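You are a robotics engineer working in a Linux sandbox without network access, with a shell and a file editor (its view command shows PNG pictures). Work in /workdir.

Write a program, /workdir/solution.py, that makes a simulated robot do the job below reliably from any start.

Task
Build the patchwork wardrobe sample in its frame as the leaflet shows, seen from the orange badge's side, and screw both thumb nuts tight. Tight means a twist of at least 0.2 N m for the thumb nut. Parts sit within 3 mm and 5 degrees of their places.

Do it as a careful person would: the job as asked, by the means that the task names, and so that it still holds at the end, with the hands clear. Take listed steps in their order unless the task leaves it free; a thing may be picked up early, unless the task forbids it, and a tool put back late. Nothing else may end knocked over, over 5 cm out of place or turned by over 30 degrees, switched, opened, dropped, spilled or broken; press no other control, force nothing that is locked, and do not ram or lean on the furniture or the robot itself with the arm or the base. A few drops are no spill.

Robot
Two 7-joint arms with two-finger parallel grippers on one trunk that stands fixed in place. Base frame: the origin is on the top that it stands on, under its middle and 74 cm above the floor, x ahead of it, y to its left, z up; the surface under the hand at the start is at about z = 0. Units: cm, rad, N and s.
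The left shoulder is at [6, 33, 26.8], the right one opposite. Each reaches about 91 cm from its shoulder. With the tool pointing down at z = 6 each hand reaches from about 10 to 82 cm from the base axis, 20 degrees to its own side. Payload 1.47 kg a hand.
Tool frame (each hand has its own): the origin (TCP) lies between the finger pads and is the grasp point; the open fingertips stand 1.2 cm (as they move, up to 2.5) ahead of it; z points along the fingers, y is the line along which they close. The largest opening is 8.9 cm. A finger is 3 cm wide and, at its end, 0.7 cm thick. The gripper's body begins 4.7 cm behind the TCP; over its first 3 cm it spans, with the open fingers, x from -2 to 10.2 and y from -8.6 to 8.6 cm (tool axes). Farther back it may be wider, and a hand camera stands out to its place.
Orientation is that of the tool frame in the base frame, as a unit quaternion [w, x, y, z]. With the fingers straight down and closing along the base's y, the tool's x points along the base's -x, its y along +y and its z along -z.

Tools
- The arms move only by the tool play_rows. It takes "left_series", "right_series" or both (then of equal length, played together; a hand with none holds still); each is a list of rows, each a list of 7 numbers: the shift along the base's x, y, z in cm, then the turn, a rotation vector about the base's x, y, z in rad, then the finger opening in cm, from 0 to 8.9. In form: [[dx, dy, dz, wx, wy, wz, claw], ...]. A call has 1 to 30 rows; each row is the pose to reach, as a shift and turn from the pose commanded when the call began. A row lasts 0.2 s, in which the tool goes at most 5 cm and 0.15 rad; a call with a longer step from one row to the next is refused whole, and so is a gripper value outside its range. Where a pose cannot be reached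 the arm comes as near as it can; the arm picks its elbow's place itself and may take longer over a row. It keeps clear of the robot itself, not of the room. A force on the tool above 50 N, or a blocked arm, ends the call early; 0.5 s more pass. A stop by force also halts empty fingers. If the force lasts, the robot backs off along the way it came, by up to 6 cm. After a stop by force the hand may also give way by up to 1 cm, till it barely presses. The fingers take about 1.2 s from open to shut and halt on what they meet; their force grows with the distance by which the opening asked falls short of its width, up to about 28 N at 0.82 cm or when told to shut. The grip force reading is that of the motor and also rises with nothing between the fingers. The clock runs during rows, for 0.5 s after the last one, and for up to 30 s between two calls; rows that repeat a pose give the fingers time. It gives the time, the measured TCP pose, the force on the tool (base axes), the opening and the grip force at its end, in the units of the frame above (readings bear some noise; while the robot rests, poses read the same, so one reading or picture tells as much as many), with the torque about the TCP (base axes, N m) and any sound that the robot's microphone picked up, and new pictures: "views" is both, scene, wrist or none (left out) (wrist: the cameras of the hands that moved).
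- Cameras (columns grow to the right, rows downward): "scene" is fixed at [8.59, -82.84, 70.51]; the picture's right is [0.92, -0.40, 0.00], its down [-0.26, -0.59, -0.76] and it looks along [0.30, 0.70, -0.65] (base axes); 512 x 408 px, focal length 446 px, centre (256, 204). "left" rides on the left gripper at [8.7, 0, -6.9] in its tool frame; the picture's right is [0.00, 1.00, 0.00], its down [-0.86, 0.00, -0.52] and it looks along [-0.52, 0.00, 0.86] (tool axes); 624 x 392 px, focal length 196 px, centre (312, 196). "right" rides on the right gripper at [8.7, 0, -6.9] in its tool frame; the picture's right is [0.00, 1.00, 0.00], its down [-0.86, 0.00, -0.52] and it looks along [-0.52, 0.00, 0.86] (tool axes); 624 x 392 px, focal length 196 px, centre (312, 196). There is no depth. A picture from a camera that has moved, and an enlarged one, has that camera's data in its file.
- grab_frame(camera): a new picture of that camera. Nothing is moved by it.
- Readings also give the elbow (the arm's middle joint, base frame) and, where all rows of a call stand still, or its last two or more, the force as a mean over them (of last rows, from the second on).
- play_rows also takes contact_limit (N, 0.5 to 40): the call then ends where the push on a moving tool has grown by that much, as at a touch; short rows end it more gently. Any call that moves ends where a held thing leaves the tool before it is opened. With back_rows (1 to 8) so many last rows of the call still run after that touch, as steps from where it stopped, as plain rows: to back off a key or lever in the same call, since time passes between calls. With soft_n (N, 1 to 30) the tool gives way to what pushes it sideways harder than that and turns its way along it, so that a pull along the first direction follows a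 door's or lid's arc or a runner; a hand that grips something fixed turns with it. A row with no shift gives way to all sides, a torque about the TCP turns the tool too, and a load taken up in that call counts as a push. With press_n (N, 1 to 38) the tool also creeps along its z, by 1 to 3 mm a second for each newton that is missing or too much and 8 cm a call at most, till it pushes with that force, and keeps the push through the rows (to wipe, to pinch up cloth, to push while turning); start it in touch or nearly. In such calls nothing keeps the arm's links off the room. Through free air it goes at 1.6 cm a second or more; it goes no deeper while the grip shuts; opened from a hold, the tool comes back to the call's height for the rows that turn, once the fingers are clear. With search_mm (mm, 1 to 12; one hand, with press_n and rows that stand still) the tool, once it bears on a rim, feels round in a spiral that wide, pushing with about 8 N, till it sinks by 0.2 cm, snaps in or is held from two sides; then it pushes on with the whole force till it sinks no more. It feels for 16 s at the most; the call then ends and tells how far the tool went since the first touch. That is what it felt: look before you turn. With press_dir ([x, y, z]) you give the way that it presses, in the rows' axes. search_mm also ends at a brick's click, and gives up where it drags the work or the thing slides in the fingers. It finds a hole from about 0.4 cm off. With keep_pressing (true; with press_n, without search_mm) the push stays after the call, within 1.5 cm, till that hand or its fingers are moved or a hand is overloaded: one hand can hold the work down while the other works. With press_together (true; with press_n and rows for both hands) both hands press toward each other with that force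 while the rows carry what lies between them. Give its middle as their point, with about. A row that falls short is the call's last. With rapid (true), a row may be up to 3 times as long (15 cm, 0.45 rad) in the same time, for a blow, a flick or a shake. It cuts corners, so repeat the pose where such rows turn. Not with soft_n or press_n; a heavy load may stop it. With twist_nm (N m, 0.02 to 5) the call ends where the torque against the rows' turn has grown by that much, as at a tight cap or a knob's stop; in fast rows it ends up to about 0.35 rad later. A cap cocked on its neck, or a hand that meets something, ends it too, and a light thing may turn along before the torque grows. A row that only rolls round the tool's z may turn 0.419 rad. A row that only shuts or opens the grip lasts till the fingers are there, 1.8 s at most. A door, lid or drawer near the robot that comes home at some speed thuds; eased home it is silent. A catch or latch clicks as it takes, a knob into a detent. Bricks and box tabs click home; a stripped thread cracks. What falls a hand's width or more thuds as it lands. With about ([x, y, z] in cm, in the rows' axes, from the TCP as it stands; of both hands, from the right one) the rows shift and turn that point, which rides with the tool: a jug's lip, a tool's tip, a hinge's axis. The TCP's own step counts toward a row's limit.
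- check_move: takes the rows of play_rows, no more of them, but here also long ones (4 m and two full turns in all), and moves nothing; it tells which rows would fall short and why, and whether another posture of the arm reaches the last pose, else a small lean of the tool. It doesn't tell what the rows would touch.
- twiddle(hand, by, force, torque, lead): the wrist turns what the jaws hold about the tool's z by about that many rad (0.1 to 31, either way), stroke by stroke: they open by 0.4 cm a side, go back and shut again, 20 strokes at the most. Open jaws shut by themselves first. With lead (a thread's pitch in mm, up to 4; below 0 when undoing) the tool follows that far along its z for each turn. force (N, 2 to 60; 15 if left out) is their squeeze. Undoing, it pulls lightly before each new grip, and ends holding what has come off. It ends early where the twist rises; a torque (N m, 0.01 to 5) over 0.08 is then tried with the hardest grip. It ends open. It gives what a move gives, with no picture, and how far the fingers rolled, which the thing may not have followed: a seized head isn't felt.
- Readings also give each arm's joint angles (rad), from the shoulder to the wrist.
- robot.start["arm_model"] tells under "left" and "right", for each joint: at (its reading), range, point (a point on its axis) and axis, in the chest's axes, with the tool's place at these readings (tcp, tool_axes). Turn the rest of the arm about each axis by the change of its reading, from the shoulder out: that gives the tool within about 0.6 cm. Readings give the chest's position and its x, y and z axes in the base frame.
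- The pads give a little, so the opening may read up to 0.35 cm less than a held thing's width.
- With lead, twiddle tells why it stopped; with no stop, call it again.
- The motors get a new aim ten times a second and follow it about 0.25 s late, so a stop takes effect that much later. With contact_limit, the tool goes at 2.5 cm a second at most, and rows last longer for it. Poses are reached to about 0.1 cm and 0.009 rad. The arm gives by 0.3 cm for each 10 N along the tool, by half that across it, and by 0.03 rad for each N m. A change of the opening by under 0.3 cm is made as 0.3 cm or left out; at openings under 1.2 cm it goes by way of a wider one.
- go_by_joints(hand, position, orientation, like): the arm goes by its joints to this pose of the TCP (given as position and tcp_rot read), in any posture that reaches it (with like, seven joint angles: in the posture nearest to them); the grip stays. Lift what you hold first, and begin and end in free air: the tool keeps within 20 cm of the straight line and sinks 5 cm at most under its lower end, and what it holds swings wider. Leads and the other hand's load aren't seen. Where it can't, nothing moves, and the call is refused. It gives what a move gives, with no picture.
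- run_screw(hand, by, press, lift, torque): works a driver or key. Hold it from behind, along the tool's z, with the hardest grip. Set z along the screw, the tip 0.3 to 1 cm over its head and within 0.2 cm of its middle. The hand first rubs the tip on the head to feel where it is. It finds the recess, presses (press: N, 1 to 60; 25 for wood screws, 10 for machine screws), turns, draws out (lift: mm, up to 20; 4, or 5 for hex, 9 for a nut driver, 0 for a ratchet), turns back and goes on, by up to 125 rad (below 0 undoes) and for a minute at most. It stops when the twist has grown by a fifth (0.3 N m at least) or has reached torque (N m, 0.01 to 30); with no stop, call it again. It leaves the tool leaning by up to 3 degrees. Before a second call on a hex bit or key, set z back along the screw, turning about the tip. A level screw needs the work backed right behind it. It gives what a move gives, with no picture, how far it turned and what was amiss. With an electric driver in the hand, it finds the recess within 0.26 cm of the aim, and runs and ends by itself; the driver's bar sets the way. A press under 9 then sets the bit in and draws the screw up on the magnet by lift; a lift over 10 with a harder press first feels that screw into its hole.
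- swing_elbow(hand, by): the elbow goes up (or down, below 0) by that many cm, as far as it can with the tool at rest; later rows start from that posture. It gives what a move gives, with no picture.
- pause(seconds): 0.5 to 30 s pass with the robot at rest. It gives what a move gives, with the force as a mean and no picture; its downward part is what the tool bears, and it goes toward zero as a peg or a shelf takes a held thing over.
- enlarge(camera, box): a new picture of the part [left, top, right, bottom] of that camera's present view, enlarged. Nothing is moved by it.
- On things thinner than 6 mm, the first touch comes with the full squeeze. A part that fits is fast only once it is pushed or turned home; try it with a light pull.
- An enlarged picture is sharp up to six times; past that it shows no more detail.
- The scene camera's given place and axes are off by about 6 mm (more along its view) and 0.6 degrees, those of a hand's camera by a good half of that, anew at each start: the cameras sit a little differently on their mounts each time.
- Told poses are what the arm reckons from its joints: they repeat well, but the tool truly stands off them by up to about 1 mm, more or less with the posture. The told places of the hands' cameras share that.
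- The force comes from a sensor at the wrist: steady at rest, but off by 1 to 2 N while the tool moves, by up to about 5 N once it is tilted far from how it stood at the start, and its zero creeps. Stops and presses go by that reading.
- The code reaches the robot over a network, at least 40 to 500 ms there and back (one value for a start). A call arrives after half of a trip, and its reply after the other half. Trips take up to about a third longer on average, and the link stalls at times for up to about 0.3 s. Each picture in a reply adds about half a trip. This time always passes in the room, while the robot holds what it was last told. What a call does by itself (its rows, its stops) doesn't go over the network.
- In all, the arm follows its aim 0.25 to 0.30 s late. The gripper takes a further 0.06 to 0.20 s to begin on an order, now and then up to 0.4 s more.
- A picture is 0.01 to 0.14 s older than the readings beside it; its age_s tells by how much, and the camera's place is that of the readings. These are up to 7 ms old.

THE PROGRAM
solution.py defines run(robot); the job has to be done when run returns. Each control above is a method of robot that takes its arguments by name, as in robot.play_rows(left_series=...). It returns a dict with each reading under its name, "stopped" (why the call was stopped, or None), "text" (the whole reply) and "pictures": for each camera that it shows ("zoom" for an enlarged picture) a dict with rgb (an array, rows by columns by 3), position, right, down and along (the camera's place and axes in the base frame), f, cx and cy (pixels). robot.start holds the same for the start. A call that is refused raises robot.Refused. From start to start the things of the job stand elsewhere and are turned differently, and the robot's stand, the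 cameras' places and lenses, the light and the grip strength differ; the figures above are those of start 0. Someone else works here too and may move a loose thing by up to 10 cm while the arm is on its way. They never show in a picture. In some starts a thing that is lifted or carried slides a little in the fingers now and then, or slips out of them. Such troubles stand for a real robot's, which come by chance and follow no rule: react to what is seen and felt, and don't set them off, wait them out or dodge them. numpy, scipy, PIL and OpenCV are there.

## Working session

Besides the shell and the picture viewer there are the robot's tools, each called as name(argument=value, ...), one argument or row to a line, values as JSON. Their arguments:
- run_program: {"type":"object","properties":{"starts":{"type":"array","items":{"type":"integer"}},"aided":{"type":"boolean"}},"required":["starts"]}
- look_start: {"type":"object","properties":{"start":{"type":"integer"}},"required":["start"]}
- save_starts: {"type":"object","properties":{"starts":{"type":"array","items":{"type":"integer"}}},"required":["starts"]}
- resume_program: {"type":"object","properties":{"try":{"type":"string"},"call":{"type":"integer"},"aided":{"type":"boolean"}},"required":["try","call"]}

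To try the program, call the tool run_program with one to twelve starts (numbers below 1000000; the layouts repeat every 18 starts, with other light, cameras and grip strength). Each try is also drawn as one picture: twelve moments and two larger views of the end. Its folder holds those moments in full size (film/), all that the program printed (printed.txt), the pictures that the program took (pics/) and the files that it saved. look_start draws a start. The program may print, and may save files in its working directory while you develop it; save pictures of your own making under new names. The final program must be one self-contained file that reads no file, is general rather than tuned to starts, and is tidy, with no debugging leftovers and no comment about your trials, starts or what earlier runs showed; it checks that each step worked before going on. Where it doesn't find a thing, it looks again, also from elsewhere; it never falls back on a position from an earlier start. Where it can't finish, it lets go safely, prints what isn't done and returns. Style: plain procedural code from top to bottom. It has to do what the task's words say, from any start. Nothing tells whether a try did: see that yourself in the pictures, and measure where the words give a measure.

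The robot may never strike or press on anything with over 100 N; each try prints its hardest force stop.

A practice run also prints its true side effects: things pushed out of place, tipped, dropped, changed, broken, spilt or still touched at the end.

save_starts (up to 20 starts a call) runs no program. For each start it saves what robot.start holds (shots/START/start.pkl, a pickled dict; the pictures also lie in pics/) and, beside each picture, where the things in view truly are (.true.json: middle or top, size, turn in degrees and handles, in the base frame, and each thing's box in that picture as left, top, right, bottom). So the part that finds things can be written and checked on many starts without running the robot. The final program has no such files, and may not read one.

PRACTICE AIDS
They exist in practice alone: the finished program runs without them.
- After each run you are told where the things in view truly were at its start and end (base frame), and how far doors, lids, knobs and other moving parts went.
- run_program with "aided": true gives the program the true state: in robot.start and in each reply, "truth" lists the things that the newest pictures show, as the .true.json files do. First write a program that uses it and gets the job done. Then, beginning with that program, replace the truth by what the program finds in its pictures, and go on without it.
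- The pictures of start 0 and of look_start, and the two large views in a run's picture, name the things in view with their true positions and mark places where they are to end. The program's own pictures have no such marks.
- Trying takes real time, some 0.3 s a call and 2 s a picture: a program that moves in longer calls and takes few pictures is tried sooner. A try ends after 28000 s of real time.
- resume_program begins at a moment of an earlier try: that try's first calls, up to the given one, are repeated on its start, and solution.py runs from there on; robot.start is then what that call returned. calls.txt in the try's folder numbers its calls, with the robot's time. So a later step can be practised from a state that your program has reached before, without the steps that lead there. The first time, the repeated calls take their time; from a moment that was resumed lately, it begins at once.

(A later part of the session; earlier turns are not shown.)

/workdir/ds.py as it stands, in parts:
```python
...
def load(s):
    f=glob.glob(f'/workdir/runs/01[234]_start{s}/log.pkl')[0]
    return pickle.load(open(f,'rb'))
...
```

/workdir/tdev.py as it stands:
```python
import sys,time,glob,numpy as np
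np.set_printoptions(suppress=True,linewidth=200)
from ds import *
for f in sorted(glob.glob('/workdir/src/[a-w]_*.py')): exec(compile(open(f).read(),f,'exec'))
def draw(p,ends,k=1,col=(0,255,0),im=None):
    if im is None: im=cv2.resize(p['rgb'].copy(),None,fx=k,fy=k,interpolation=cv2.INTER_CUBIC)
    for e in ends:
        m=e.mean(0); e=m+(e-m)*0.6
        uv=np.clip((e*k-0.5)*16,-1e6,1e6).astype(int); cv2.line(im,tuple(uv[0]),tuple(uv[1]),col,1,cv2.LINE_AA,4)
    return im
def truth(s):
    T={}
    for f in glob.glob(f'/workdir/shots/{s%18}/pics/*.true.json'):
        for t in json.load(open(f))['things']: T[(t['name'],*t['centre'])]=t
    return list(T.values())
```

```bash
cd /workdir; python3 - <<'E'
import re
for l in open('/tmp/o1'):
    m=re.search(r'HELD (\w+) \[(.*?)\] \[(.*)\]',l)
    if m and m[1] in('strip','low','medium','tall'):
        f=[float(x) for x in m[2].split()]
        if abs(f[0])>.2 or abs(f[2])>.25 or abs(f[4])>.03 or len(m[3].split())>1: print(l.strip())
E
grep -h "stopped\|Mishap\|True" runs/018_start{26,30,32}/printed.txt | grep -v twiddle | cut -c1-130 | head -40; sed -n 288,298p runs/018_start26/calls.txt; python3 - <<'E'
import pickle,numpy as np
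L=pickle.load(open('/workdir/runs/018_start26/log.pkl','rb'))
for e in L:
    if e['tag']=='step' and 260<e['call']<400: print(e['call'],{k:v for k,v in e['state']['reply'].items() if 'joint' in k})
E
```

```text
_start30 536 HELD low [-0.215  0.099  0.627  0.007 -0.023 -0.002] [0.78 0.86]
_start32 252 HELD tall [-0.236  0.099 -0.01  -0.011 -0.009  0.002] [0.93]
_start32 415 HELD medium [-0.147 -0.044  0.045  0.001  0.018  0.005] [0.81 0.66 0.68 0.66 0.81 0.66 0.66 0.62]
_start32 452 HELD low [-0.279  0.025 -0.046 -0.     0.001 -0.   ] [1.]
_start32 466 HELD low [ 0.239 -0.063 -0.004 -0.003  0.     0.001] [0.92]
_start32 514 HELD strip [-0.28   0.087  0.066  0.    -0.013  0.001] [1.]
_start32 542 HELD strip [ 0.027 -0.159  0.04   0.003  0.141  0.006] [0.77 0.6  1.  ]
_start32 576 HELD low [-0.213  0.008  0.748 -0.004 -0.024  0.002] [0.84 1.  ]
Mishap: the left hand did not get to [ 31. -29.  15.]: the arm fell short
call 375 PLAN ('low', 'brown', -1) left [21.  47.8  2.8] 1.3 True 749.9
  down -0.06 [ 0.04 -0.01] [-0.4, -0.4, 0.1] stopped in row 10 (left hand): the force on the tool changed by as muc
call 462 PLAN ('strip', 'brass', 1) right [12.5 19.8  1.2] 1.2 True 938.1
  down 0.07 [0.05 0.03] [0.5, -1.0, -0.6] stopped in row 10 (right hand): the force on the tool changed by as mu
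Mishap: the strip is not in the fingers
call 620 PLAN ('low', 'white', 1) left [ 10.5 -16.7   2.8] 1.9 True 1239.2
  down -0.04 [ 0.03 -0.03] [0.2, -0.2, 0.7] stopped in row 9 (left hand): the force on the tool changed by as much
stopped: the twist at the wrist rose to the torque asked for
call 727 PLAN ('nut', 'black', 1) right [ 19.  -32.7   1.6] 1.8 True 1572.4
  down 0.0 [-0.01  0.05] [0.4, -0.3, -0.8] stopped in row 11 (right hand): the force on the tool changed by as mu
stopped: the twist at the wrist rose to the torque asked for
  down 0.01 [ 0.07 -0.02] [-0.5, -0.3, 1.1] stopped in row 7 (left hand): the force on the tool changed by as much
call 372 PLAN ('strip', 'brass', 1) right [ 9.5 16.8  1.2] 1.9 True 695.4
  down 0.2 [0.04 0.07] [-1.0, -0.6, 0.4] stopped in row 9 (right hand): the force on the tool changed by as muc
call 440 PLAN ('strip', 'brass', 1) right [14.8 20.3  1.2] 1.2 True 788.0
  down -0.18 [0.04 0.06] [-1.4, -0.8, 0.5] stopped in row 11 (right hand): the force on the tool changed by as mu
  down 0.14 [ 0.02 -0.11] [0.0, 0.3, 1.3] stopped in row 12 (left hand): the force on the tool changed by as muc
stopped: the twist at the wrist rose to the torque asked for
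Mishap: the nut did not go home
  down 0.32 [ 0.03 -0.05] [-0.1, 0.5, 0.8] stopped in row 8 (left hand): the force on the tool changed by as much
stopped: the twist at the wrist rose to the torque asked for
Mishap: the stile did not go home
  down 0.19 [-0.04  0.02] [-0.2, 0.4, 0.2] stopped in row 9 (left hand): the force on the tool changed by as much
call 396 PLAN ('medium', 'brown', 1) right [ 22.8 -31.8   5. ] 3.3 True 702.7
  down -0.11 [0.07 0.04] [1.4, -1.9, -0.7] stopped in row 12 (right hand): the force on the tool changed by as mu
call 442 PLAN ('low', 'brown', -1) left [17.8 43.2  2.8] 1.8 True 793.5
  down 0.08 [ 0.05 -0.03] [-0.6, 0.3, 0.4] stopped in row 11 (left hand): the force on the tool changed by as muc
call 525 PLAN ('strip', 'brass', -1) left [ 14.5 -22.3   1.2] 1.5 True 959.9
  down 0.06 [ 0.04 -0.03] [-0.4, 0.0, 0.6] stopped in row 11 (left hand): the force on the tool changed by as muc
  down 0.2 [-0.04  0.11] [1.0, -0.9, 0.5] stopped in row 18 (right hand): the force on the tool changed by as mu
stopped: the twist at the wrist rose to the torque asked for
stopped: the twist at the wrist rose to the torque asked for
288 595.0 s play_rows
289 596.8 s play_rows
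290 598.3 s play_rows
291 598.6 s enlarge
292 605.6 s play_rows
293 607.7 s play_rows
294 608.0 s check_move
295 614.8 s play_rows
296 617.5 s play_rows
297 618.6 s play_rows
298 619.6 s play_rows
271 {'left_joint angles': [1.1, -0.541, -0.436, 2.346, -0.218, 1.292, -0.787], 'right_joint angles': [-2.929, 0.963, 2.138, 1.724, -0.827, 1.925, 0.716], "left joints allow a turn about the tool's z of": [3.316, -4.189]}
291 {'left_joint angles': [-0.141, -0.565, -1.059, 1.777, -0.487, 1.655, 0.426], 'right_joint angles': [-1.531, 0.073, 2.459, 1.955, -0.063, 1.251, 2.522], "right joints allow a turn about the tool's z of": [0.524, -5.585]}
355 {'left_joint angles': [-0.038, 0.417, -1.309, 1.375, 0.405, 1.648, -0.274], 'right_joint angles': [-2.005, -0.194, 0.356, 1.798, 0.066, 1.529, -0.063], "left joints allow a turn about the tool's z of": [2.967, -3.665]}
375 {'left_joint angles': [1.304, -0.59, -0.585, 2.332, -0.323, 1.332, -0.686], 'right_joint angles': [-2.004, -0.194, 0.354, 1.798, 0.066, 1.529, -0.063], "left joints allow a turn about the tool's z of": [3.316, -4.189]}
389 {'left_joint angles': [0.705, -0.625, 0.426, 2.965, 0.787, 0.574, 2.035], 'right_joint angles': [-2.0, -0.194, 0.353, 1.798, 0.065, 1.529, -0.063], "left joints allow a turn about the tool's z of": [6.283, -1.222]}
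```

```bash
cd /workdir; python3 refit.py 018_start3 held 536 415 542 576; grep -A6 "HELD low \[-0.2\|HELD strip .* 0.14" runs/018_start3*/printed.txt | cut -c28-130 | grep -v "dip\|level" | head -40
```

```text
_start30 536 HELD low [-0.215  0.099  0.627  0.007 -0.023 -0.002] [0.78 0.86]
_start32 415 HELD medium [-0.147 -0.044  0.045  0.001  0.018  0.005] [0.81 0.66 0.68 0.66 0.81 0.66 0.66 0.62]
_start32 542 HELD strip [ 0.027 -0.159  0.04   0.003  0.141  0.006] [0.77 0.6  1.  ]
_start32 576 HELD low [-0.213  0.008  0.748 -0.004 -0.024  0.002] [0.84 1.  ]
t:HELD strip [ 0.144  0.045 -0.158 -0.     0.023 -0.001] [0.95]
t-  down 0.2 [0.04 0.07] [-1.0, -0.6, 0.4] stopped in row 9 (right hand): the force on the tool changed
t-call 416 PLAN ('strip', 'brass', 0) left [17.  -7.   1.2] 1.0 False 740.0
t-PART strip [-0.13  0.01 -0.08  0.  ] [1.] table
t-  down -0.01 [-0.02 -0.02] [-0.2, 0.1, 0.7] None
t-HELD strip [ 0.11  -0.141 -0.02   0.001  0.002  0.   ] [0.98]
t-FRAME [ 0.09 -0.08] 0.94

t:HELD low [-0.215  0.099  0.627  0.007 -0.023 -0.002] [0.78 0.86]
t-FRAME [ 0.07 -0.02] 1.0
t-  down -0.07 [ 0.01 -0.02] [-0.2, 0.1, 3.4] None
t-SEATED 0.1 1.0
t-call 547 PLAN ('rail', 'metal', 0) right [26.8  7.5  1.3] 1.5 False 1002.3

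t:HELD low [-0.279  0.025 -0.046 -0.     0.001 -0.   ] [1.]
t-  down 0.08 [ 0.05 -0.03] [-0.6, 0.3, 0.4] stopped in row 11 (left hand): the force on the tool chang
t-call 457 PLAN ('low', 'brown', -1) left [53.  10.   2.8] 1.3 False 829.8
t-PART low [0.01 0.02 0.01 0.01] [1.   0.84] table
t-  down -0.02 [0.01 0.02] [-0.5, 0.2, 0.3] None
t-HELD low [ 0.239 -0.063 -0.004 -0.003  0.     0.001] [0.92]
t-FRAME [ 0.06 -0.04] 1.0

t:HELD strip [ 0.027 -0.159  0.04   0.003  0.141  0.006] [0.77 0.6  1.  ]
t-  down 0.06 [ 0.04 -0.03] [-0.4, 0.0, 0.6] stopped in row 11 (left hand): the force on the tool chang
t-call 547 PLAN ('strip', 'brass', -1) left [53.  10.   1.2] 1.4 False 993.0
t-PART strip [-0.07 -0.11 -0.07 -0.  ] [1.] table
t-  down -0.01 [ 0.04 -0.04] [-0.7, 0.2, 0.3] None
t-HELD strip [ 0.053 -0.108  0.088 -0.001 -0.007 -0.005] [1.]
t-FRAME [ 0.07 -0.04] 1.0

t:HELD low [-0.213  0.008  0.748 -0.004 -0.024  0.002] [0.84 1.  ]
t-FRAME [0.01 0.  ] 0.94
t-  down -0.01 [-0.01  0.03] [-0.2, -3.7, 3.1] None
t-SEATED -0.01 1.0
t-call 587 PLAN ('low', 'dark', 0) left [30.2 46.7  2.8] 1.5 False 1085.7
```

View /tmp/a.png

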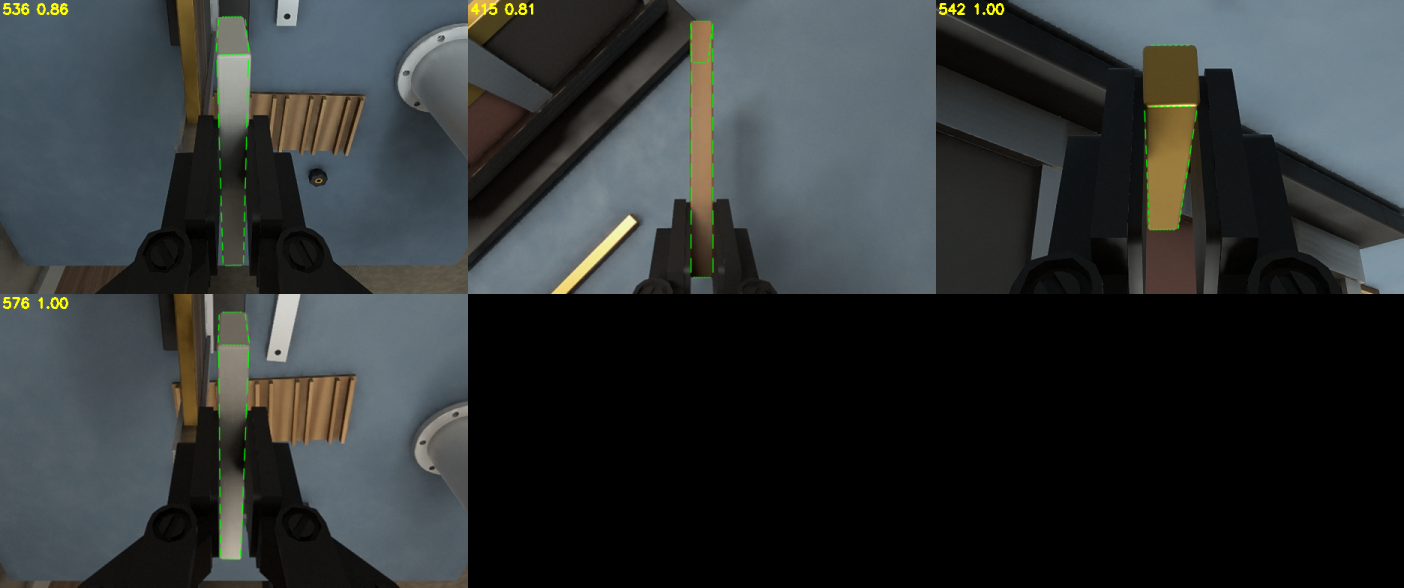

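```bash
cd /workdir; python3 refit.py 018 part | grep "low\|medium\|tall" | cut -c1-100
```

```text
_start26 144 PART tall [0.1  0.03 0.02 0.  ] [0.74 0.95] rack
_start26 165 PART medium [ 0.04 -0.08  0.05 -0.01] [0.65 0.98] rack
_start26 186 PART medium [ 0.   -0.12  0.04  0.  ] [0.63 0.91] rack
_start26 274 PART tall [-0.07  0.18 -0.02  0.01] [0.67 1.  ] rack
_start26 358 PART medium [ 0.14  0.04 -0.03  0.01] [0.84 1.  ] rack
_start26 377 PART low [-0.07 -0.12 -0.03 -0.01] [1.   0.77] table
_start26 395 PART low [ 0.03  0.09 -0.04  0.01] [0.95 0.81] table
_start26 578 PART low [-0.02 -0.13  0.    0.  ] [0.56 0.81] rack
_start26 602 PART tall [ 0.02 -0.11  0.03  0.01] [0.77 1.  ] rack
_start26 644 PART low [ 0.21 -0.26  0.07 -0.  ] [0.86 0.7 ] table
_start26 658 PART low [-0.01  0.04  0.01  0.  ] [0.95 0.74] table
_start30 140 PART tall [-0.05 -0.08 -0.01 -0.  ] [0.67 0.86] rack
_start30 162 PART medium [ 0.09  0.02 -0.01 -0.01] [0.72 0.95] rack
_start30 182 PART medium [ 0.01 -0.1  -0.01 -0.  ] [0.65 1.  ] rack
_start30 271 PART low [-0.06 -0.15 -0.02 -0.  ] [1.   0.81] table
_start30 291 PART tall [ 0.01 -0.08  0.05  0.02] [0.65 0.79] rack
_start30 310 PART medium [-0.21  0.12  0.05  0.02] [0.74 1.  ] rack
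_start30 490 PART low [-0.03 -0.15  0.03  0.02] [0.86 0.67] table
_start30 509 PART tall [-0.06 -0.12  0.05 -0.02] [0.72 1.  ] rack
_start30 530 PART low [-0.1  -0.32  0.63  0.02] [0.65 0.81] rack
_start32 245 PART tall [-0.09  0.11 -0.01 -0.01] [0.6  0.98] rack
_start32 271 PART medium [-0.06 -0.08  0.05 -0.01] [0.58 0.77] rack
_start32 293 PART medium [-0.18  0.08  0.   -0.01] [0.65 0.88] rack
_start32 379 PART tall [ 0.08  0.07  0.01 -0.  ] [0.63 0.93] rack
_start32 408 PART medium [-0.01 -0.09 -0.05 -0.  ] [0.67 0.84] rack
_start32 425 PART medium [-0.04  0.23  0.    0.01] [0.95 0.84] table
_start32 445 PART low [-0.   -0.09 -0.03  0.01] [1.   0.79] table
_start32 459 PART low [0.01 0.02 0.01 0.01] [1.   0.84] table
_start32 570 PART low [-0.18 -0.09  0.62 -0.  ] [0.79 0.81] rack
_start32 591 PART low [ 0.03 -0.16  0.03  0.02] [0.98 0.74] table
_start32 613 PART tall [ 0.04 -0.02  0.02 -0.  ] [0.67 0.84] rack
```

```bash
cd /workdir; wc -l src/*.py; cat src/a_head.py src/b_motion.py
```

```text
   54 src/a_head.py
  212 src/b_motion.py
   47 src/c_camera.py
  102 src/d_edges.py
   50 src/e_shapes.py
  257 src/f_survey.py
  220 src/g_plan.py
  134 src/h_handle.py
  142 src/i_build.py
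   96 src/j_run.py
   73 src/x_dev.py
 1387 total
"""Builds the patchwork wardrobe sample: stiles, panels and strips, top rail, thumb nuts.

Lengths are in cm and angles in rad. Everything is found with the hand cameras, whose
mounts are first calibrated on the frame. A pose is a pair (position, axes). A hand's
"bearing" is the direction, seen from above, in which its camera stands out (the tool's x).
A part's own origin is the middle of its top face; the fingers close along its y.
The frame's x points away from the badge and its y to the left.
"""
from itertools import islice

import cv2
import numpy as np
from scipy import fft, ndimage
from scipy.optimize import least_squares
from scipy.spatial.transform import Rotation

HANDS = ("right", "left")
OTHER = {"right": "left", "left": "right"}
SIDE = {"right": -1.0, "left": 1.0}
SHOULDER = {"right": np.array([6.0, -33.0, 26.8]), "left": np.array([6.0, 33.0, 26.8])}
CAMERA = np.array([8.7, 0.0, -6.9])
CAMERA_AXES = np.array([[0.0, -0.8563, -0.5165], [1.0, 0.0, 0.0], [0.0, -0.5165, 0.8563]])
WIDE_OPEN = 8.9
UP = np.array([0.0, 0.0, 1.0])

# The leaflet's steps, each a list of (kind, colour, bay or side), with the left one as 1 and the right one as -1.
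STRIPS = [("strip", "brass", 1), ("strip", "brass", 0), ("strip", "brass", -1)]
LEAFLET = [[("stile", "metal", 1), ("stile", "metal", -1)],
           [("tall", "dark", 1), ("medium", "red", 0), ("medium", "white", -1)], STRIPS,
           [("medium", "brown", 1), ("tall", "white", 0), ("low", "brown", -1)], STRIPS,
           [("low", "white", 1), ("low", "dark", 0), ("tall", "red", -1)],
           [("rail", "metal", 0)], [("nut", "black", 1), ("nut", "black", -1)]]
SIZE = {"strip": (11.0, 1.0, 1.2), "low": (11.0, 1.0, 2.8), "medium": (11.0, 1.0, 4.4), "tall": (11.0, 1.0, 6.8),
        "stile": (1.9, 2.0, 18.6), "rail": (38.0, 2.2, 1.3), "nut": (2.6, 2.6, 1.65)}
PANELS = ("low", "medium", "tall")
BARS = ("strip", *PANELS)
BEVEL = 0.04
BAY_PITCH = 11.92
SILL = 4.0          # height of the bottom rail, on which the panels stand
STILE_TOP = 20.4
POST_TOP = 20.5
STUD_TOP = 23.2
RACK_FLOOR = 0.6
STAND_FLOOR = 0.8
EASEL_TOP = 27.5

robot = None
state = {}


class Trouble(Exception):
    """A step did not work."""


# ---------------------------------------------------------------- poses and moves

def wrap(angle):
    return (angle + np.pi) % (2 * np.pi) - np.pi


def heading(angle):
    return np.array([np.cos(angle), np.sin(angle), 0.0])


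def turn(vector):
    return Rotation.from_rotvec(vector).as_matrix()


def turn_vector(matrix):
    return Rotation.from_matrix(matrix).as_rotvec()


def compose(outer, inner):
    return outer[0] + outer[1] @ inner[0], outer[1] @ inner[1]


def inverse(pose):
    return -pose[0] @ pose[1], pose[1].T


def backed(pose, distance):
    """The tool's pose drawn back along the fingers."""
    return pose[0] - distance * pose[1][:, 2], pose[1]


def shifted(pose, shift):
    return pose[0] + shift, pose[1]


def pointing_down(bearing):
    """Tool axes with the fingers straight down and the camera towards the bearing."""
    return np.column_stack([heading(bearing), heading(bearing - np.pi / 2), -UP])


def shortest_turn(start, end):
    """The least rotation vector that takes one direction into another."""
    axis = np.cross(start, end)
    size = np.linalg.norm(axis)
    return axis / size * np.arctan2(size, start @ end) if size > 1e-9 else np.zeros(3)


def lean_and_bearing(axes):
    lean = shortest_turn(-UP, axes[:, 2])
    x = turn(-lean) @ axes[:, 0]
    return lean, np.arctan2(x[1], x[0])


def polar(hand, position):
    """Radius and azimuth of a point about the hand's shoulder."""
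    d = position[:2] - SHOULDER[hand][:2]
    return np.hypot(*d), np.arctan2(d[1], d[0])


def around(hand, radius, azimuth, height):
    return SHOULDER[hand] * [1, 1, 0] + radius * heading(azimuth) + height * UP


def measured(hand):
    w, x, y, z = state["reply"][hand + "_tcp_rot"]
    return np.array(state["reply"][hand + "_position"]), Rotation.from_quat([x, y, z, w]).as_matrix()


def finger_gap(hand):
    return state["reply"][hand + "_finger_gap"]


def as_rows(hand, poses):
    origin, origin_axes = state["aim"][hand]
    return [[float(v) for v in (*(p - origin), *turn_vector(axes @ origin_axes.T), state["claw"][hand])]
            for p, axes in poses]


def play(hand, poses, **options):
    """Plays poses (position, axes) as rows; gives why the arm stopped short, or None."""
    for first in range(0, len(poses), 30):
        chunk = poses[first:first + 30]
        start = state["aim"][hand]
        state["reply"] = robot.play_rows(**{hand + "_series": as_rows(hand, chunk)}, **options)
        position, axes = measured(hand)
        goal, goal_axes = chunk[-1]
        error, twist = position - goal, turn_vector(axes @ goal_axes.T)
        stopped = state["reply"]["stopped"]
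        if not stopped and np.linalg.norm(error) < 0.5 and np.linalg.norm(twist) < 0.04:
            state["aim"][hand] = goal + 0.15 * error, turn(0.15 * twist) @ goal_axes
            continue
        state["aim"][hand] = position, axes
        if stopped and "row's line" in stopped:
            line = straight([start] + chunk, 0.02, 0.002)
            state["aim"][hand] = min(line, key=lambda pose: np.linalg.norm(pose[0] - position))
        return stopped or "the arm fell short"
    return None


def straight(poses, step, turn_step=0.12):
    """Poses along straight lines through the given ones, in steps no longer than asked."""
    out = []
    for (p0, axes0), (p1, axes1) in zip(poses, poses[1:]):
        w = turn_vector(axes1 @ axes0.T)
        n = int(max(np.linalg.norm(p1 - p0) / step, np.linalg.norm(w) / turn_step)) + 1
        out += [(p0 + (p1 - p0) * i / n, turn(w * i / n) @ axes0) for i in range(1, n + 1)]
    return out


def move(hand, position, axes=None, step=2.5, rest=0, **options):
    """Goes straight to a pose and rests there for some rows."""
    axes = state["aim"][hand][1] if axes is None else axes
    poses = straight([state["aim"][hand], (position, axes)], step)
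    return play(hand, poses + poses[-1:] * rest, **options)


def settle(hand, pose, tries=3):
    """Goes to a pose and trims what the readings show to be left over."""
    aim = pose
    for _ in range(tries):
        move(hand, *aim)
        position, axes = measured(hand)
        error, twist = pose[0] - position, turn_vector(pose[1] @ axes.T)
        if np.linalg.norm(error[:2]) < 0.05 and np.abs(twist).max() < 0.0035:
            return
        aim = aim[0] + 0.7 * error, turn(0.7 * twist) @ aim[1]


def set_claw(hand, opening):
    state["claw"][hand] = opening
    return play(hand, [state["aim"][hand]] * 2)


def wrist_roll(hand, position, axes):
    """The camera's bearing from the arm's outward direction; the wrist ends near half a turn."""
    return wrap(lean_and_bearing(axes)[1] - polar(hand, position)[1])


def wrist_centre(hand, position, axes):
    outward = heading(polar(hand, position - 24.7 * axes[:, 2])[1])
    across = outward - axes[:, 2] * (outward @ axes[:, 2])
    return position - 24.7 * axes[:, 2] - 7.6 * across / np.linalg.norm(across)


def in_reach(hand, position, axes):
    arm = wrist_centre(hand, position, axes) - SHOULDER[hand]
    return (15.0 < np.linalg.norm(arm) < 64.0 and np.hypot(*arm[:2]) > 11.0
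            and abs(wrist_roll(hand, position, axes)) < 2.8)


def highest(radius):
    """How high the TCP gets at this radius, pointing down."""
    return 2.1 + np.sqrt(max(63.5 ** 2 - (radius - 7.6) ** 2, 0))


def farthest(height):
    return 7.6 + np.sqrt(63.5 ** 2 - (height - 2.1) ** 2)


def swing(hand, corners):
    """Poses through the given ones that swing about the shoulder and keep within the wrist's range."""
    figures = [np.r_[polar(hand, p), p[2], wrist_roll(hand, p, axes), lean_and_bearing(axes)[0]]
               for p, axes in corners]
    poses = []
    for start, end in zip(figures, figures[1:]):
        change = end - start
        shift = np.linalg.norm(change[:3] * [1, max(start[0], end[0]), 1])
        twist = abs(change[1] + change[3]) + np.linalg.norm(change[4:])
        if shift > 0.05 or twist > 0.005:
            for t in [*np.linspace(0, 1, int(max(shift / 3.8, twist / 0.13)) + 2)[1:], 1.0]:
                radius, azimuth, height, roll, *lean = start + t * change
                poses.append((around(hand, radius, azimuth, height), turn(lean) @ pointing_down(azimuth + roll)))
    return poses + corners[-1:]


def way_up(hand, pose, height):
    """The corners of the way from a pose up to a travelling height."""
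    radius, azimuth = polar(hand, pose[0])
    if pose[0][2] >= height and radius <= farthest(height):
        return [pose]
    radius = max(radius, 25.0)
    upright = pointing_down(lean_and_bearing(pose[1])[1])
    return [pose, (around(hand, radius, azimuth, max(min(height, highest(radius)), pose[0][2])), upright),
            (around(hand, min(radius, farthest(height)), azimuth, height), upright)]


def route(hand, start, end, height):
    return swing(hand, way_up(hand, start, height) + way_up(hand, end, height)[::-1])


def can_follow(hand, poses):
    """Whether the arm can follow the poses from where it is without meeting the robot itself."""
    spaced = [poses[i] for i in np.unique(np.linspace(0, len(poses) - 1, 30).round().astype(int))]
    try:
        return "every row is in reach" in robot.check_move(**{hand + "_series": as_rows(hand, spaced)})["text"]
    except robot.Refused:
        return False


def travel(hand, pose, height=33.0):
    stopped = play(hand, route(hand, state["aim"][hand], pose, height))
    if stopped:
        raise Trouble(f"the {hand} hand did not get to {np.round(pose[0])}: {stopped}")


def park(hand):
    """Takes the hand out to its side, clear of the work and of the other arm."""
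    pose = around(hand, 42.0, 1.6 * SIDE[hand], 38.0), pointing_down(1.6 * SIDE[hand])
    if np.linalg.norm(state["aim"][hand][0] - pose[0]) > 2.0:
        travel(hand, pose)
```

```bash
cd /workdir; cat src/c_camera.py src/d_edges.py src/e_shapes.py
```

```text
# ---------------------------------------------------------------- cameras

def keep_picture(hand, picture):
    picture = dict(picture, hand=hand)
    picture["told"] = np.column_stack([picture["right"], picture["down"], picture["along"]])
    return picture


def zoom_pictures(hand, points, most=6.0):
    """A list with an enlarged picture that just holds the points; empty if they are out of view."""
    position, axes = measured(hand)
    view = dict(hand=hand, position=position + axes @ CAMERA, told=axes @ CAMERA_AXES, **state["lens"][hand])
    pixels = project(view, np.reshape(points, (-1, 3)))
    low, high = np.clip(pixels.min(0), 0, [624, 392]), np.clip(pixels.max(0), 0, [624, 392])
    if (high - low).min() <= 0:
        return []
    width = int(np.clip(max(*((high - low) * [1, 624 / 392]), 624 / most), 0, 624))
    size = np.array([width, int(width * 392 / 624)])
    corner = np.clip((low + high - size) / 2, 0, [624, 392] - size).astype(int)
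    box = [int(v) for v in (*corner, *(corner + size))]
    return [keep_picture(hand, robot.enlarge(camera=hand, box=box)["pictures"]["zoom"])]


def camera_pose(picture, mount=None):
    mount = state["mount"][picture["hand"]] if mount is None else mount
    return picture["position"] + picture["told"] @ mount[:3], picture["told"] @ turn(mount[3:])


def project(picture, points, mount=None):
    centre, axes = camera_pose(picture, mount)
    d = (points - centre) @ axes
    return d[..., :2] / np.maximum(d[..., 2:], 0.01) * picture["f"] + [picture["cx"], picture["cy"]]


def on_plane(picture, pixel, height):
    """Where the ray through a pixel meets a level plane."""
    centre, axes = camera_pose(picture)
    ray = axes @ [pixel[0] - picture["cx"], pixel[1] - picture["cy"], picture["f"]]
    return centre + ray * (height - centre[2]) / ray[2]


def cube(centre, size):
    """The eight corners of an upright box."""
    signs = np.array([[x, y, z] for x in (-1, 1) for y in (-1, 1) for z in (-1, 1)])
    return np.asarray(centre) + signs * np.asarray(size) / 2


# ---------------------------------------------------------------- fitting outlines to pictures

def strokes(corners, step):
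    """An open line through the corners, cut into short strokes (n, 2, 3)."""
    pieces = []
    for a, b in zip(corners, corners[1:]):
        points = np.linspace(a, b, int(np.ceil(np.linalg.norm(np.subtract(b, a)) / step)) + 1)
        pieces.append(np.stack([points[:-1], points[1:]], 1))
    return np.concatenate(pieces)


def oblong(x0, x1, y0, y1, z, step):
    """Strokes round a level face, anticlockwise from above; reversed, they go round a hole."""
    x0, x1, y0, y1 = *sorted((x0, x1)), *sorted((y0, y1))
    return strokes([[x0, y0, z], [x1, y0, z], [x1, y1, z], [x0, y1, z], [x0, y0, z]], step)


def ring(x, y, z, radius):
    """Twelve strokes that touch a level circle, anticlockwise from above."""
    corners = [[x, y, z] + radius / np.cos(np.pi / 12) * heading(a) for a in np.linspace(0, 2 * np.pi, 13)]
    return strokes(corners, np.pi * radius)


def placed(shape, position, angle):
    return shape @ turn(angle * UP).T + position


def sample(image, pixels):
    flat = (pixels.reshape(len(pixels), -1, 2) - 0.5).astype(np.float32)
    values = cv2.remap(image, flat[..., 0], flat[..., 1], cv2.INTER_LINEAR, borderMode=cv2.BORDER_REPLICATE)
    return values.reshape(*pixels.shape[:-1], -1)


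def in_view(picture, pixels, margin=3):
    return ((pixels > margin) & (pixels < np.array(picture["rgb"].shape[1::-1]) - margin)).all(-1)


def find_edges(picture, ends, search, reach, bright):
    """The edge point near each stroke (in pixels), after the common shift that suits them all.

    With bright, only edges count that are brighter on the stroke's inner side.
    """
    middle, along = ends.mean(1), ends[:, 1] - ends[:, 0]
    normal = along[:, ::-1] * [1, -1] / np.maximum(np.linalg.norm(along, axis=1, keepdims=True), 1e-6)
    half = int(2 * (1.42 * search + reach)) + 3
    offsets = np.arange(-half - 1, half + 2) / 2
    grid = (middle[:, None, None] + offsets[:, None, None] * normal[:, None, None]
            + np.linspace(-0.35, 0.35, 5)[:, None] * along[:, None, None])
    profile = sample(cv2.GaussianBlur(picture["rgb"].astype(np.float32), (0, 0), 0.7), grid).mean(2)
    slope, offsets = profile[:, 2:] - profile[:, :-2], offsets[1:-1]
    strength = np.maximum(1.7 * slope[..., 0], 0) if bright else np.linalg.norm(slope, axis=2)
    peak = (strength == ndimage.maximum_filter1d(strength, 3)) & (strength > 4)
    peak[:, [0, -1]] = False
    worth = peak * strength / (strength + 12)
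    expected = np.zeros(len(ends))
    if search:
        steps = np.linspace(-search, search, 2 * int(min(1.5 * search / reach + 3, 20)) + 1)
        shifts = np.stack(np.meshgrid(steps, steps), -1).reshape(-1, 2)
        spread = ndimage.gaussian_filter1d(worth, reach)
        score = np.take_along_axis(spread, np.rint(2 * normal @ shifts.T).astype(int) + half, 1).sum(0)
        expected = normal @ shifts[np.argmax(score * (1 - 0.05 * (shifts ** 2).sum(1) / search ** 2))]
    worth *= np.maximum(1 - ((offsets - expected[:, None]) / (reach + 0.3)) ** 2, 0)
    hit = np.flatnonzero(worth.max(1) > 0)
    k = worth[hit].argmax(1)
    before, top, after = (strength[hit, k + i] for i in (-1, 0, 1))
    offset = offsets[k] + 0.25 * (before - after) / (before - 2 * top + after - 1e-6)
    return hit, middle[hit] + offset[:, None] * normal[hit], normal[hit]


def fit_outline(pictures, outline, guess, spread, rounds, bright=False, mount=None):
    """Finds the figures for which outline(figures, picture) lies on the pictures' edges.

    Each round gives how far (cm) to search and how far a single edge may be off. Gives the
    figures and the share of the strokes in view that lie on an edge.
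    """
    def pixels(figures, picture, chosen=slice(None)):
        return project(picture, outline(figures, picture)[chosen], mount and mount(figures, picture))

    def misses(figures):
        return np.concatenate([((pixels(figures, picture, chosen).mean(1) - point) * normal).sum(1) / noise
                               for picture, chosen, point, normal, noise in found] + [[]])

    def costs(figures):
        miss = misses(figures)
        return np.r_[np.sign(miss) * np.sqrt(np.log1p(miss ** 2)), (figures - guess) / spread]

    figures = guess = np.array(guess, float)
    for search, reach in rounds:
        found, total = [], 0
        for picture in pictures:
            ends = pixels(figures, picture)
            shown = np.flatnonzero(in_view(picture, ends).all(1))
            if len(shown) > 3:
                distance = np.linalg.norm(outline(figures, picture)[shown].mean(1) - picture["position"], axis=1)
                scale = picture["f"] / np.median(distance)
                hit, point, normal = find_edges(picture, ends[shown], search * scale, max(reach * scale, 1.2), bright)
                found.append((picture, shown[hit], point, normal, np.hypot(0.3, 0.3 * (search + reach) * scale)))
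                total += len(shown)
        figures = least_squares(costs, figures, x_scale=spread, max_nfev=25, ftol=1e-5).x
    return figures, (np.abs(misses(figures)) < 2).sum() / max(total, 1)


def frame_base():
    """The badge, the bottom rail and its two sockets."""
    sockets = [oblong(-0.52, 0.52, y - 0.79, y + 0.79, SILL, 0.6)[:, ::-1] for y in (-BAY_PITCH / 2, BAY_PITCH / 2)]
    rail = [strokes([[1.2 * s, -16 * s, SILL], [1.2 * s, 16 * s, SILL]], 1.5) for s in (-1, 1)]
    return np.concatenate([oblong(-4, -2, -7, 7, 1.7, 1.0), *rail, *sockets])


def upright_top(web, flanges):
    """The top of a stile or post, whose web and flanges span these ranges of y."""
    lips = [oblong(0.75 * s, 0.93 * s, *flanges, 0, 0.4) for s in (-1, 1)]
    return np.concatenate([oblong(-0.56, 0.56, *web, 0, 0.4), *lips])


def post_top(side):
    return upright_top((-0.4 * side, 0.8 * side), (-side, 0.8 * side)) + [0, 1.5 * BAY_PITCH * side, POST_TOP]


def part_top(kind):
    """What a camera at its x end sees of a part from above."""
    length, width, height = SIZE[kind]
    if kind == "stile":
        return upright_top((-0.4, 0.4), (-1, 1))
    if kind == "nut":
        return np.concatenate([ring(0, 0, 0, 0.52), ring(0, 0, 0, 0.32)[:, ::-1]])
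    x, y = np.array([length, width]) / 2 - BEVEL * (kind in BARS)
    sides = [strokes([[-x, s * y, 0], [x, s * y, 0]], 1.0) for s in (-1, 1)]
    ends = [strokes([[s * x, -0.8 * y, 0], [s * x, 0.8 * y, 0]], 0.12) for s in (-1, 1)]
    if kind == "rail":
        return np.concatenate(sides + [ring(s * BAY_PITCH / 2, 0, 0, 0.435) for s in (-1, 1)])
    return np.concatenate([*sides, *ends, ends[1] + [BEVEL, 0, BEVEL - height]])


def part_in_hand(kind):
    """What the hand's camera sees of a part that it holds."""
    length, width, height = SIZE[kind]
    if kind == "stile":
        half = np.concatenate([strokes([[0.95, 1, 0], [0.95, 1, -16.4]], 1.2),
                               strokes([[0.95, 0.8, -16.4], [0.95, 0.98, -16.4]], 0.06),
                               strokes([[0.5, 0, -18.5], [0.5, 0.6, -18.5]], 0.15),
                               strokes([[0.5, 0.75, -17.9], [0.5, 0.75, -18.3]], 0.2),
                               strokes([[0, 0.3, 0.1], [0, 0.3, 0.8]], 0.25),
                               *(strokes([[x, 0.4, 0], [x, 0.95, 0]], 0.2) for x in (0.95, 0.75, -0.75, -0.95))])
        return np.concatenate([half, half * [1, -1, 1]])
    if kind in PANELS:
        x, y = length / 2 - BEVEL, width / 2 - BEVEL / 2
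        corners = [strokes([[x, s * y, 0], [x, s * y, -height]], 1.0) for s in (-1, 1)]
        return np.concatenate([part_top(kind), *corners])
    return part_top(kind)
```

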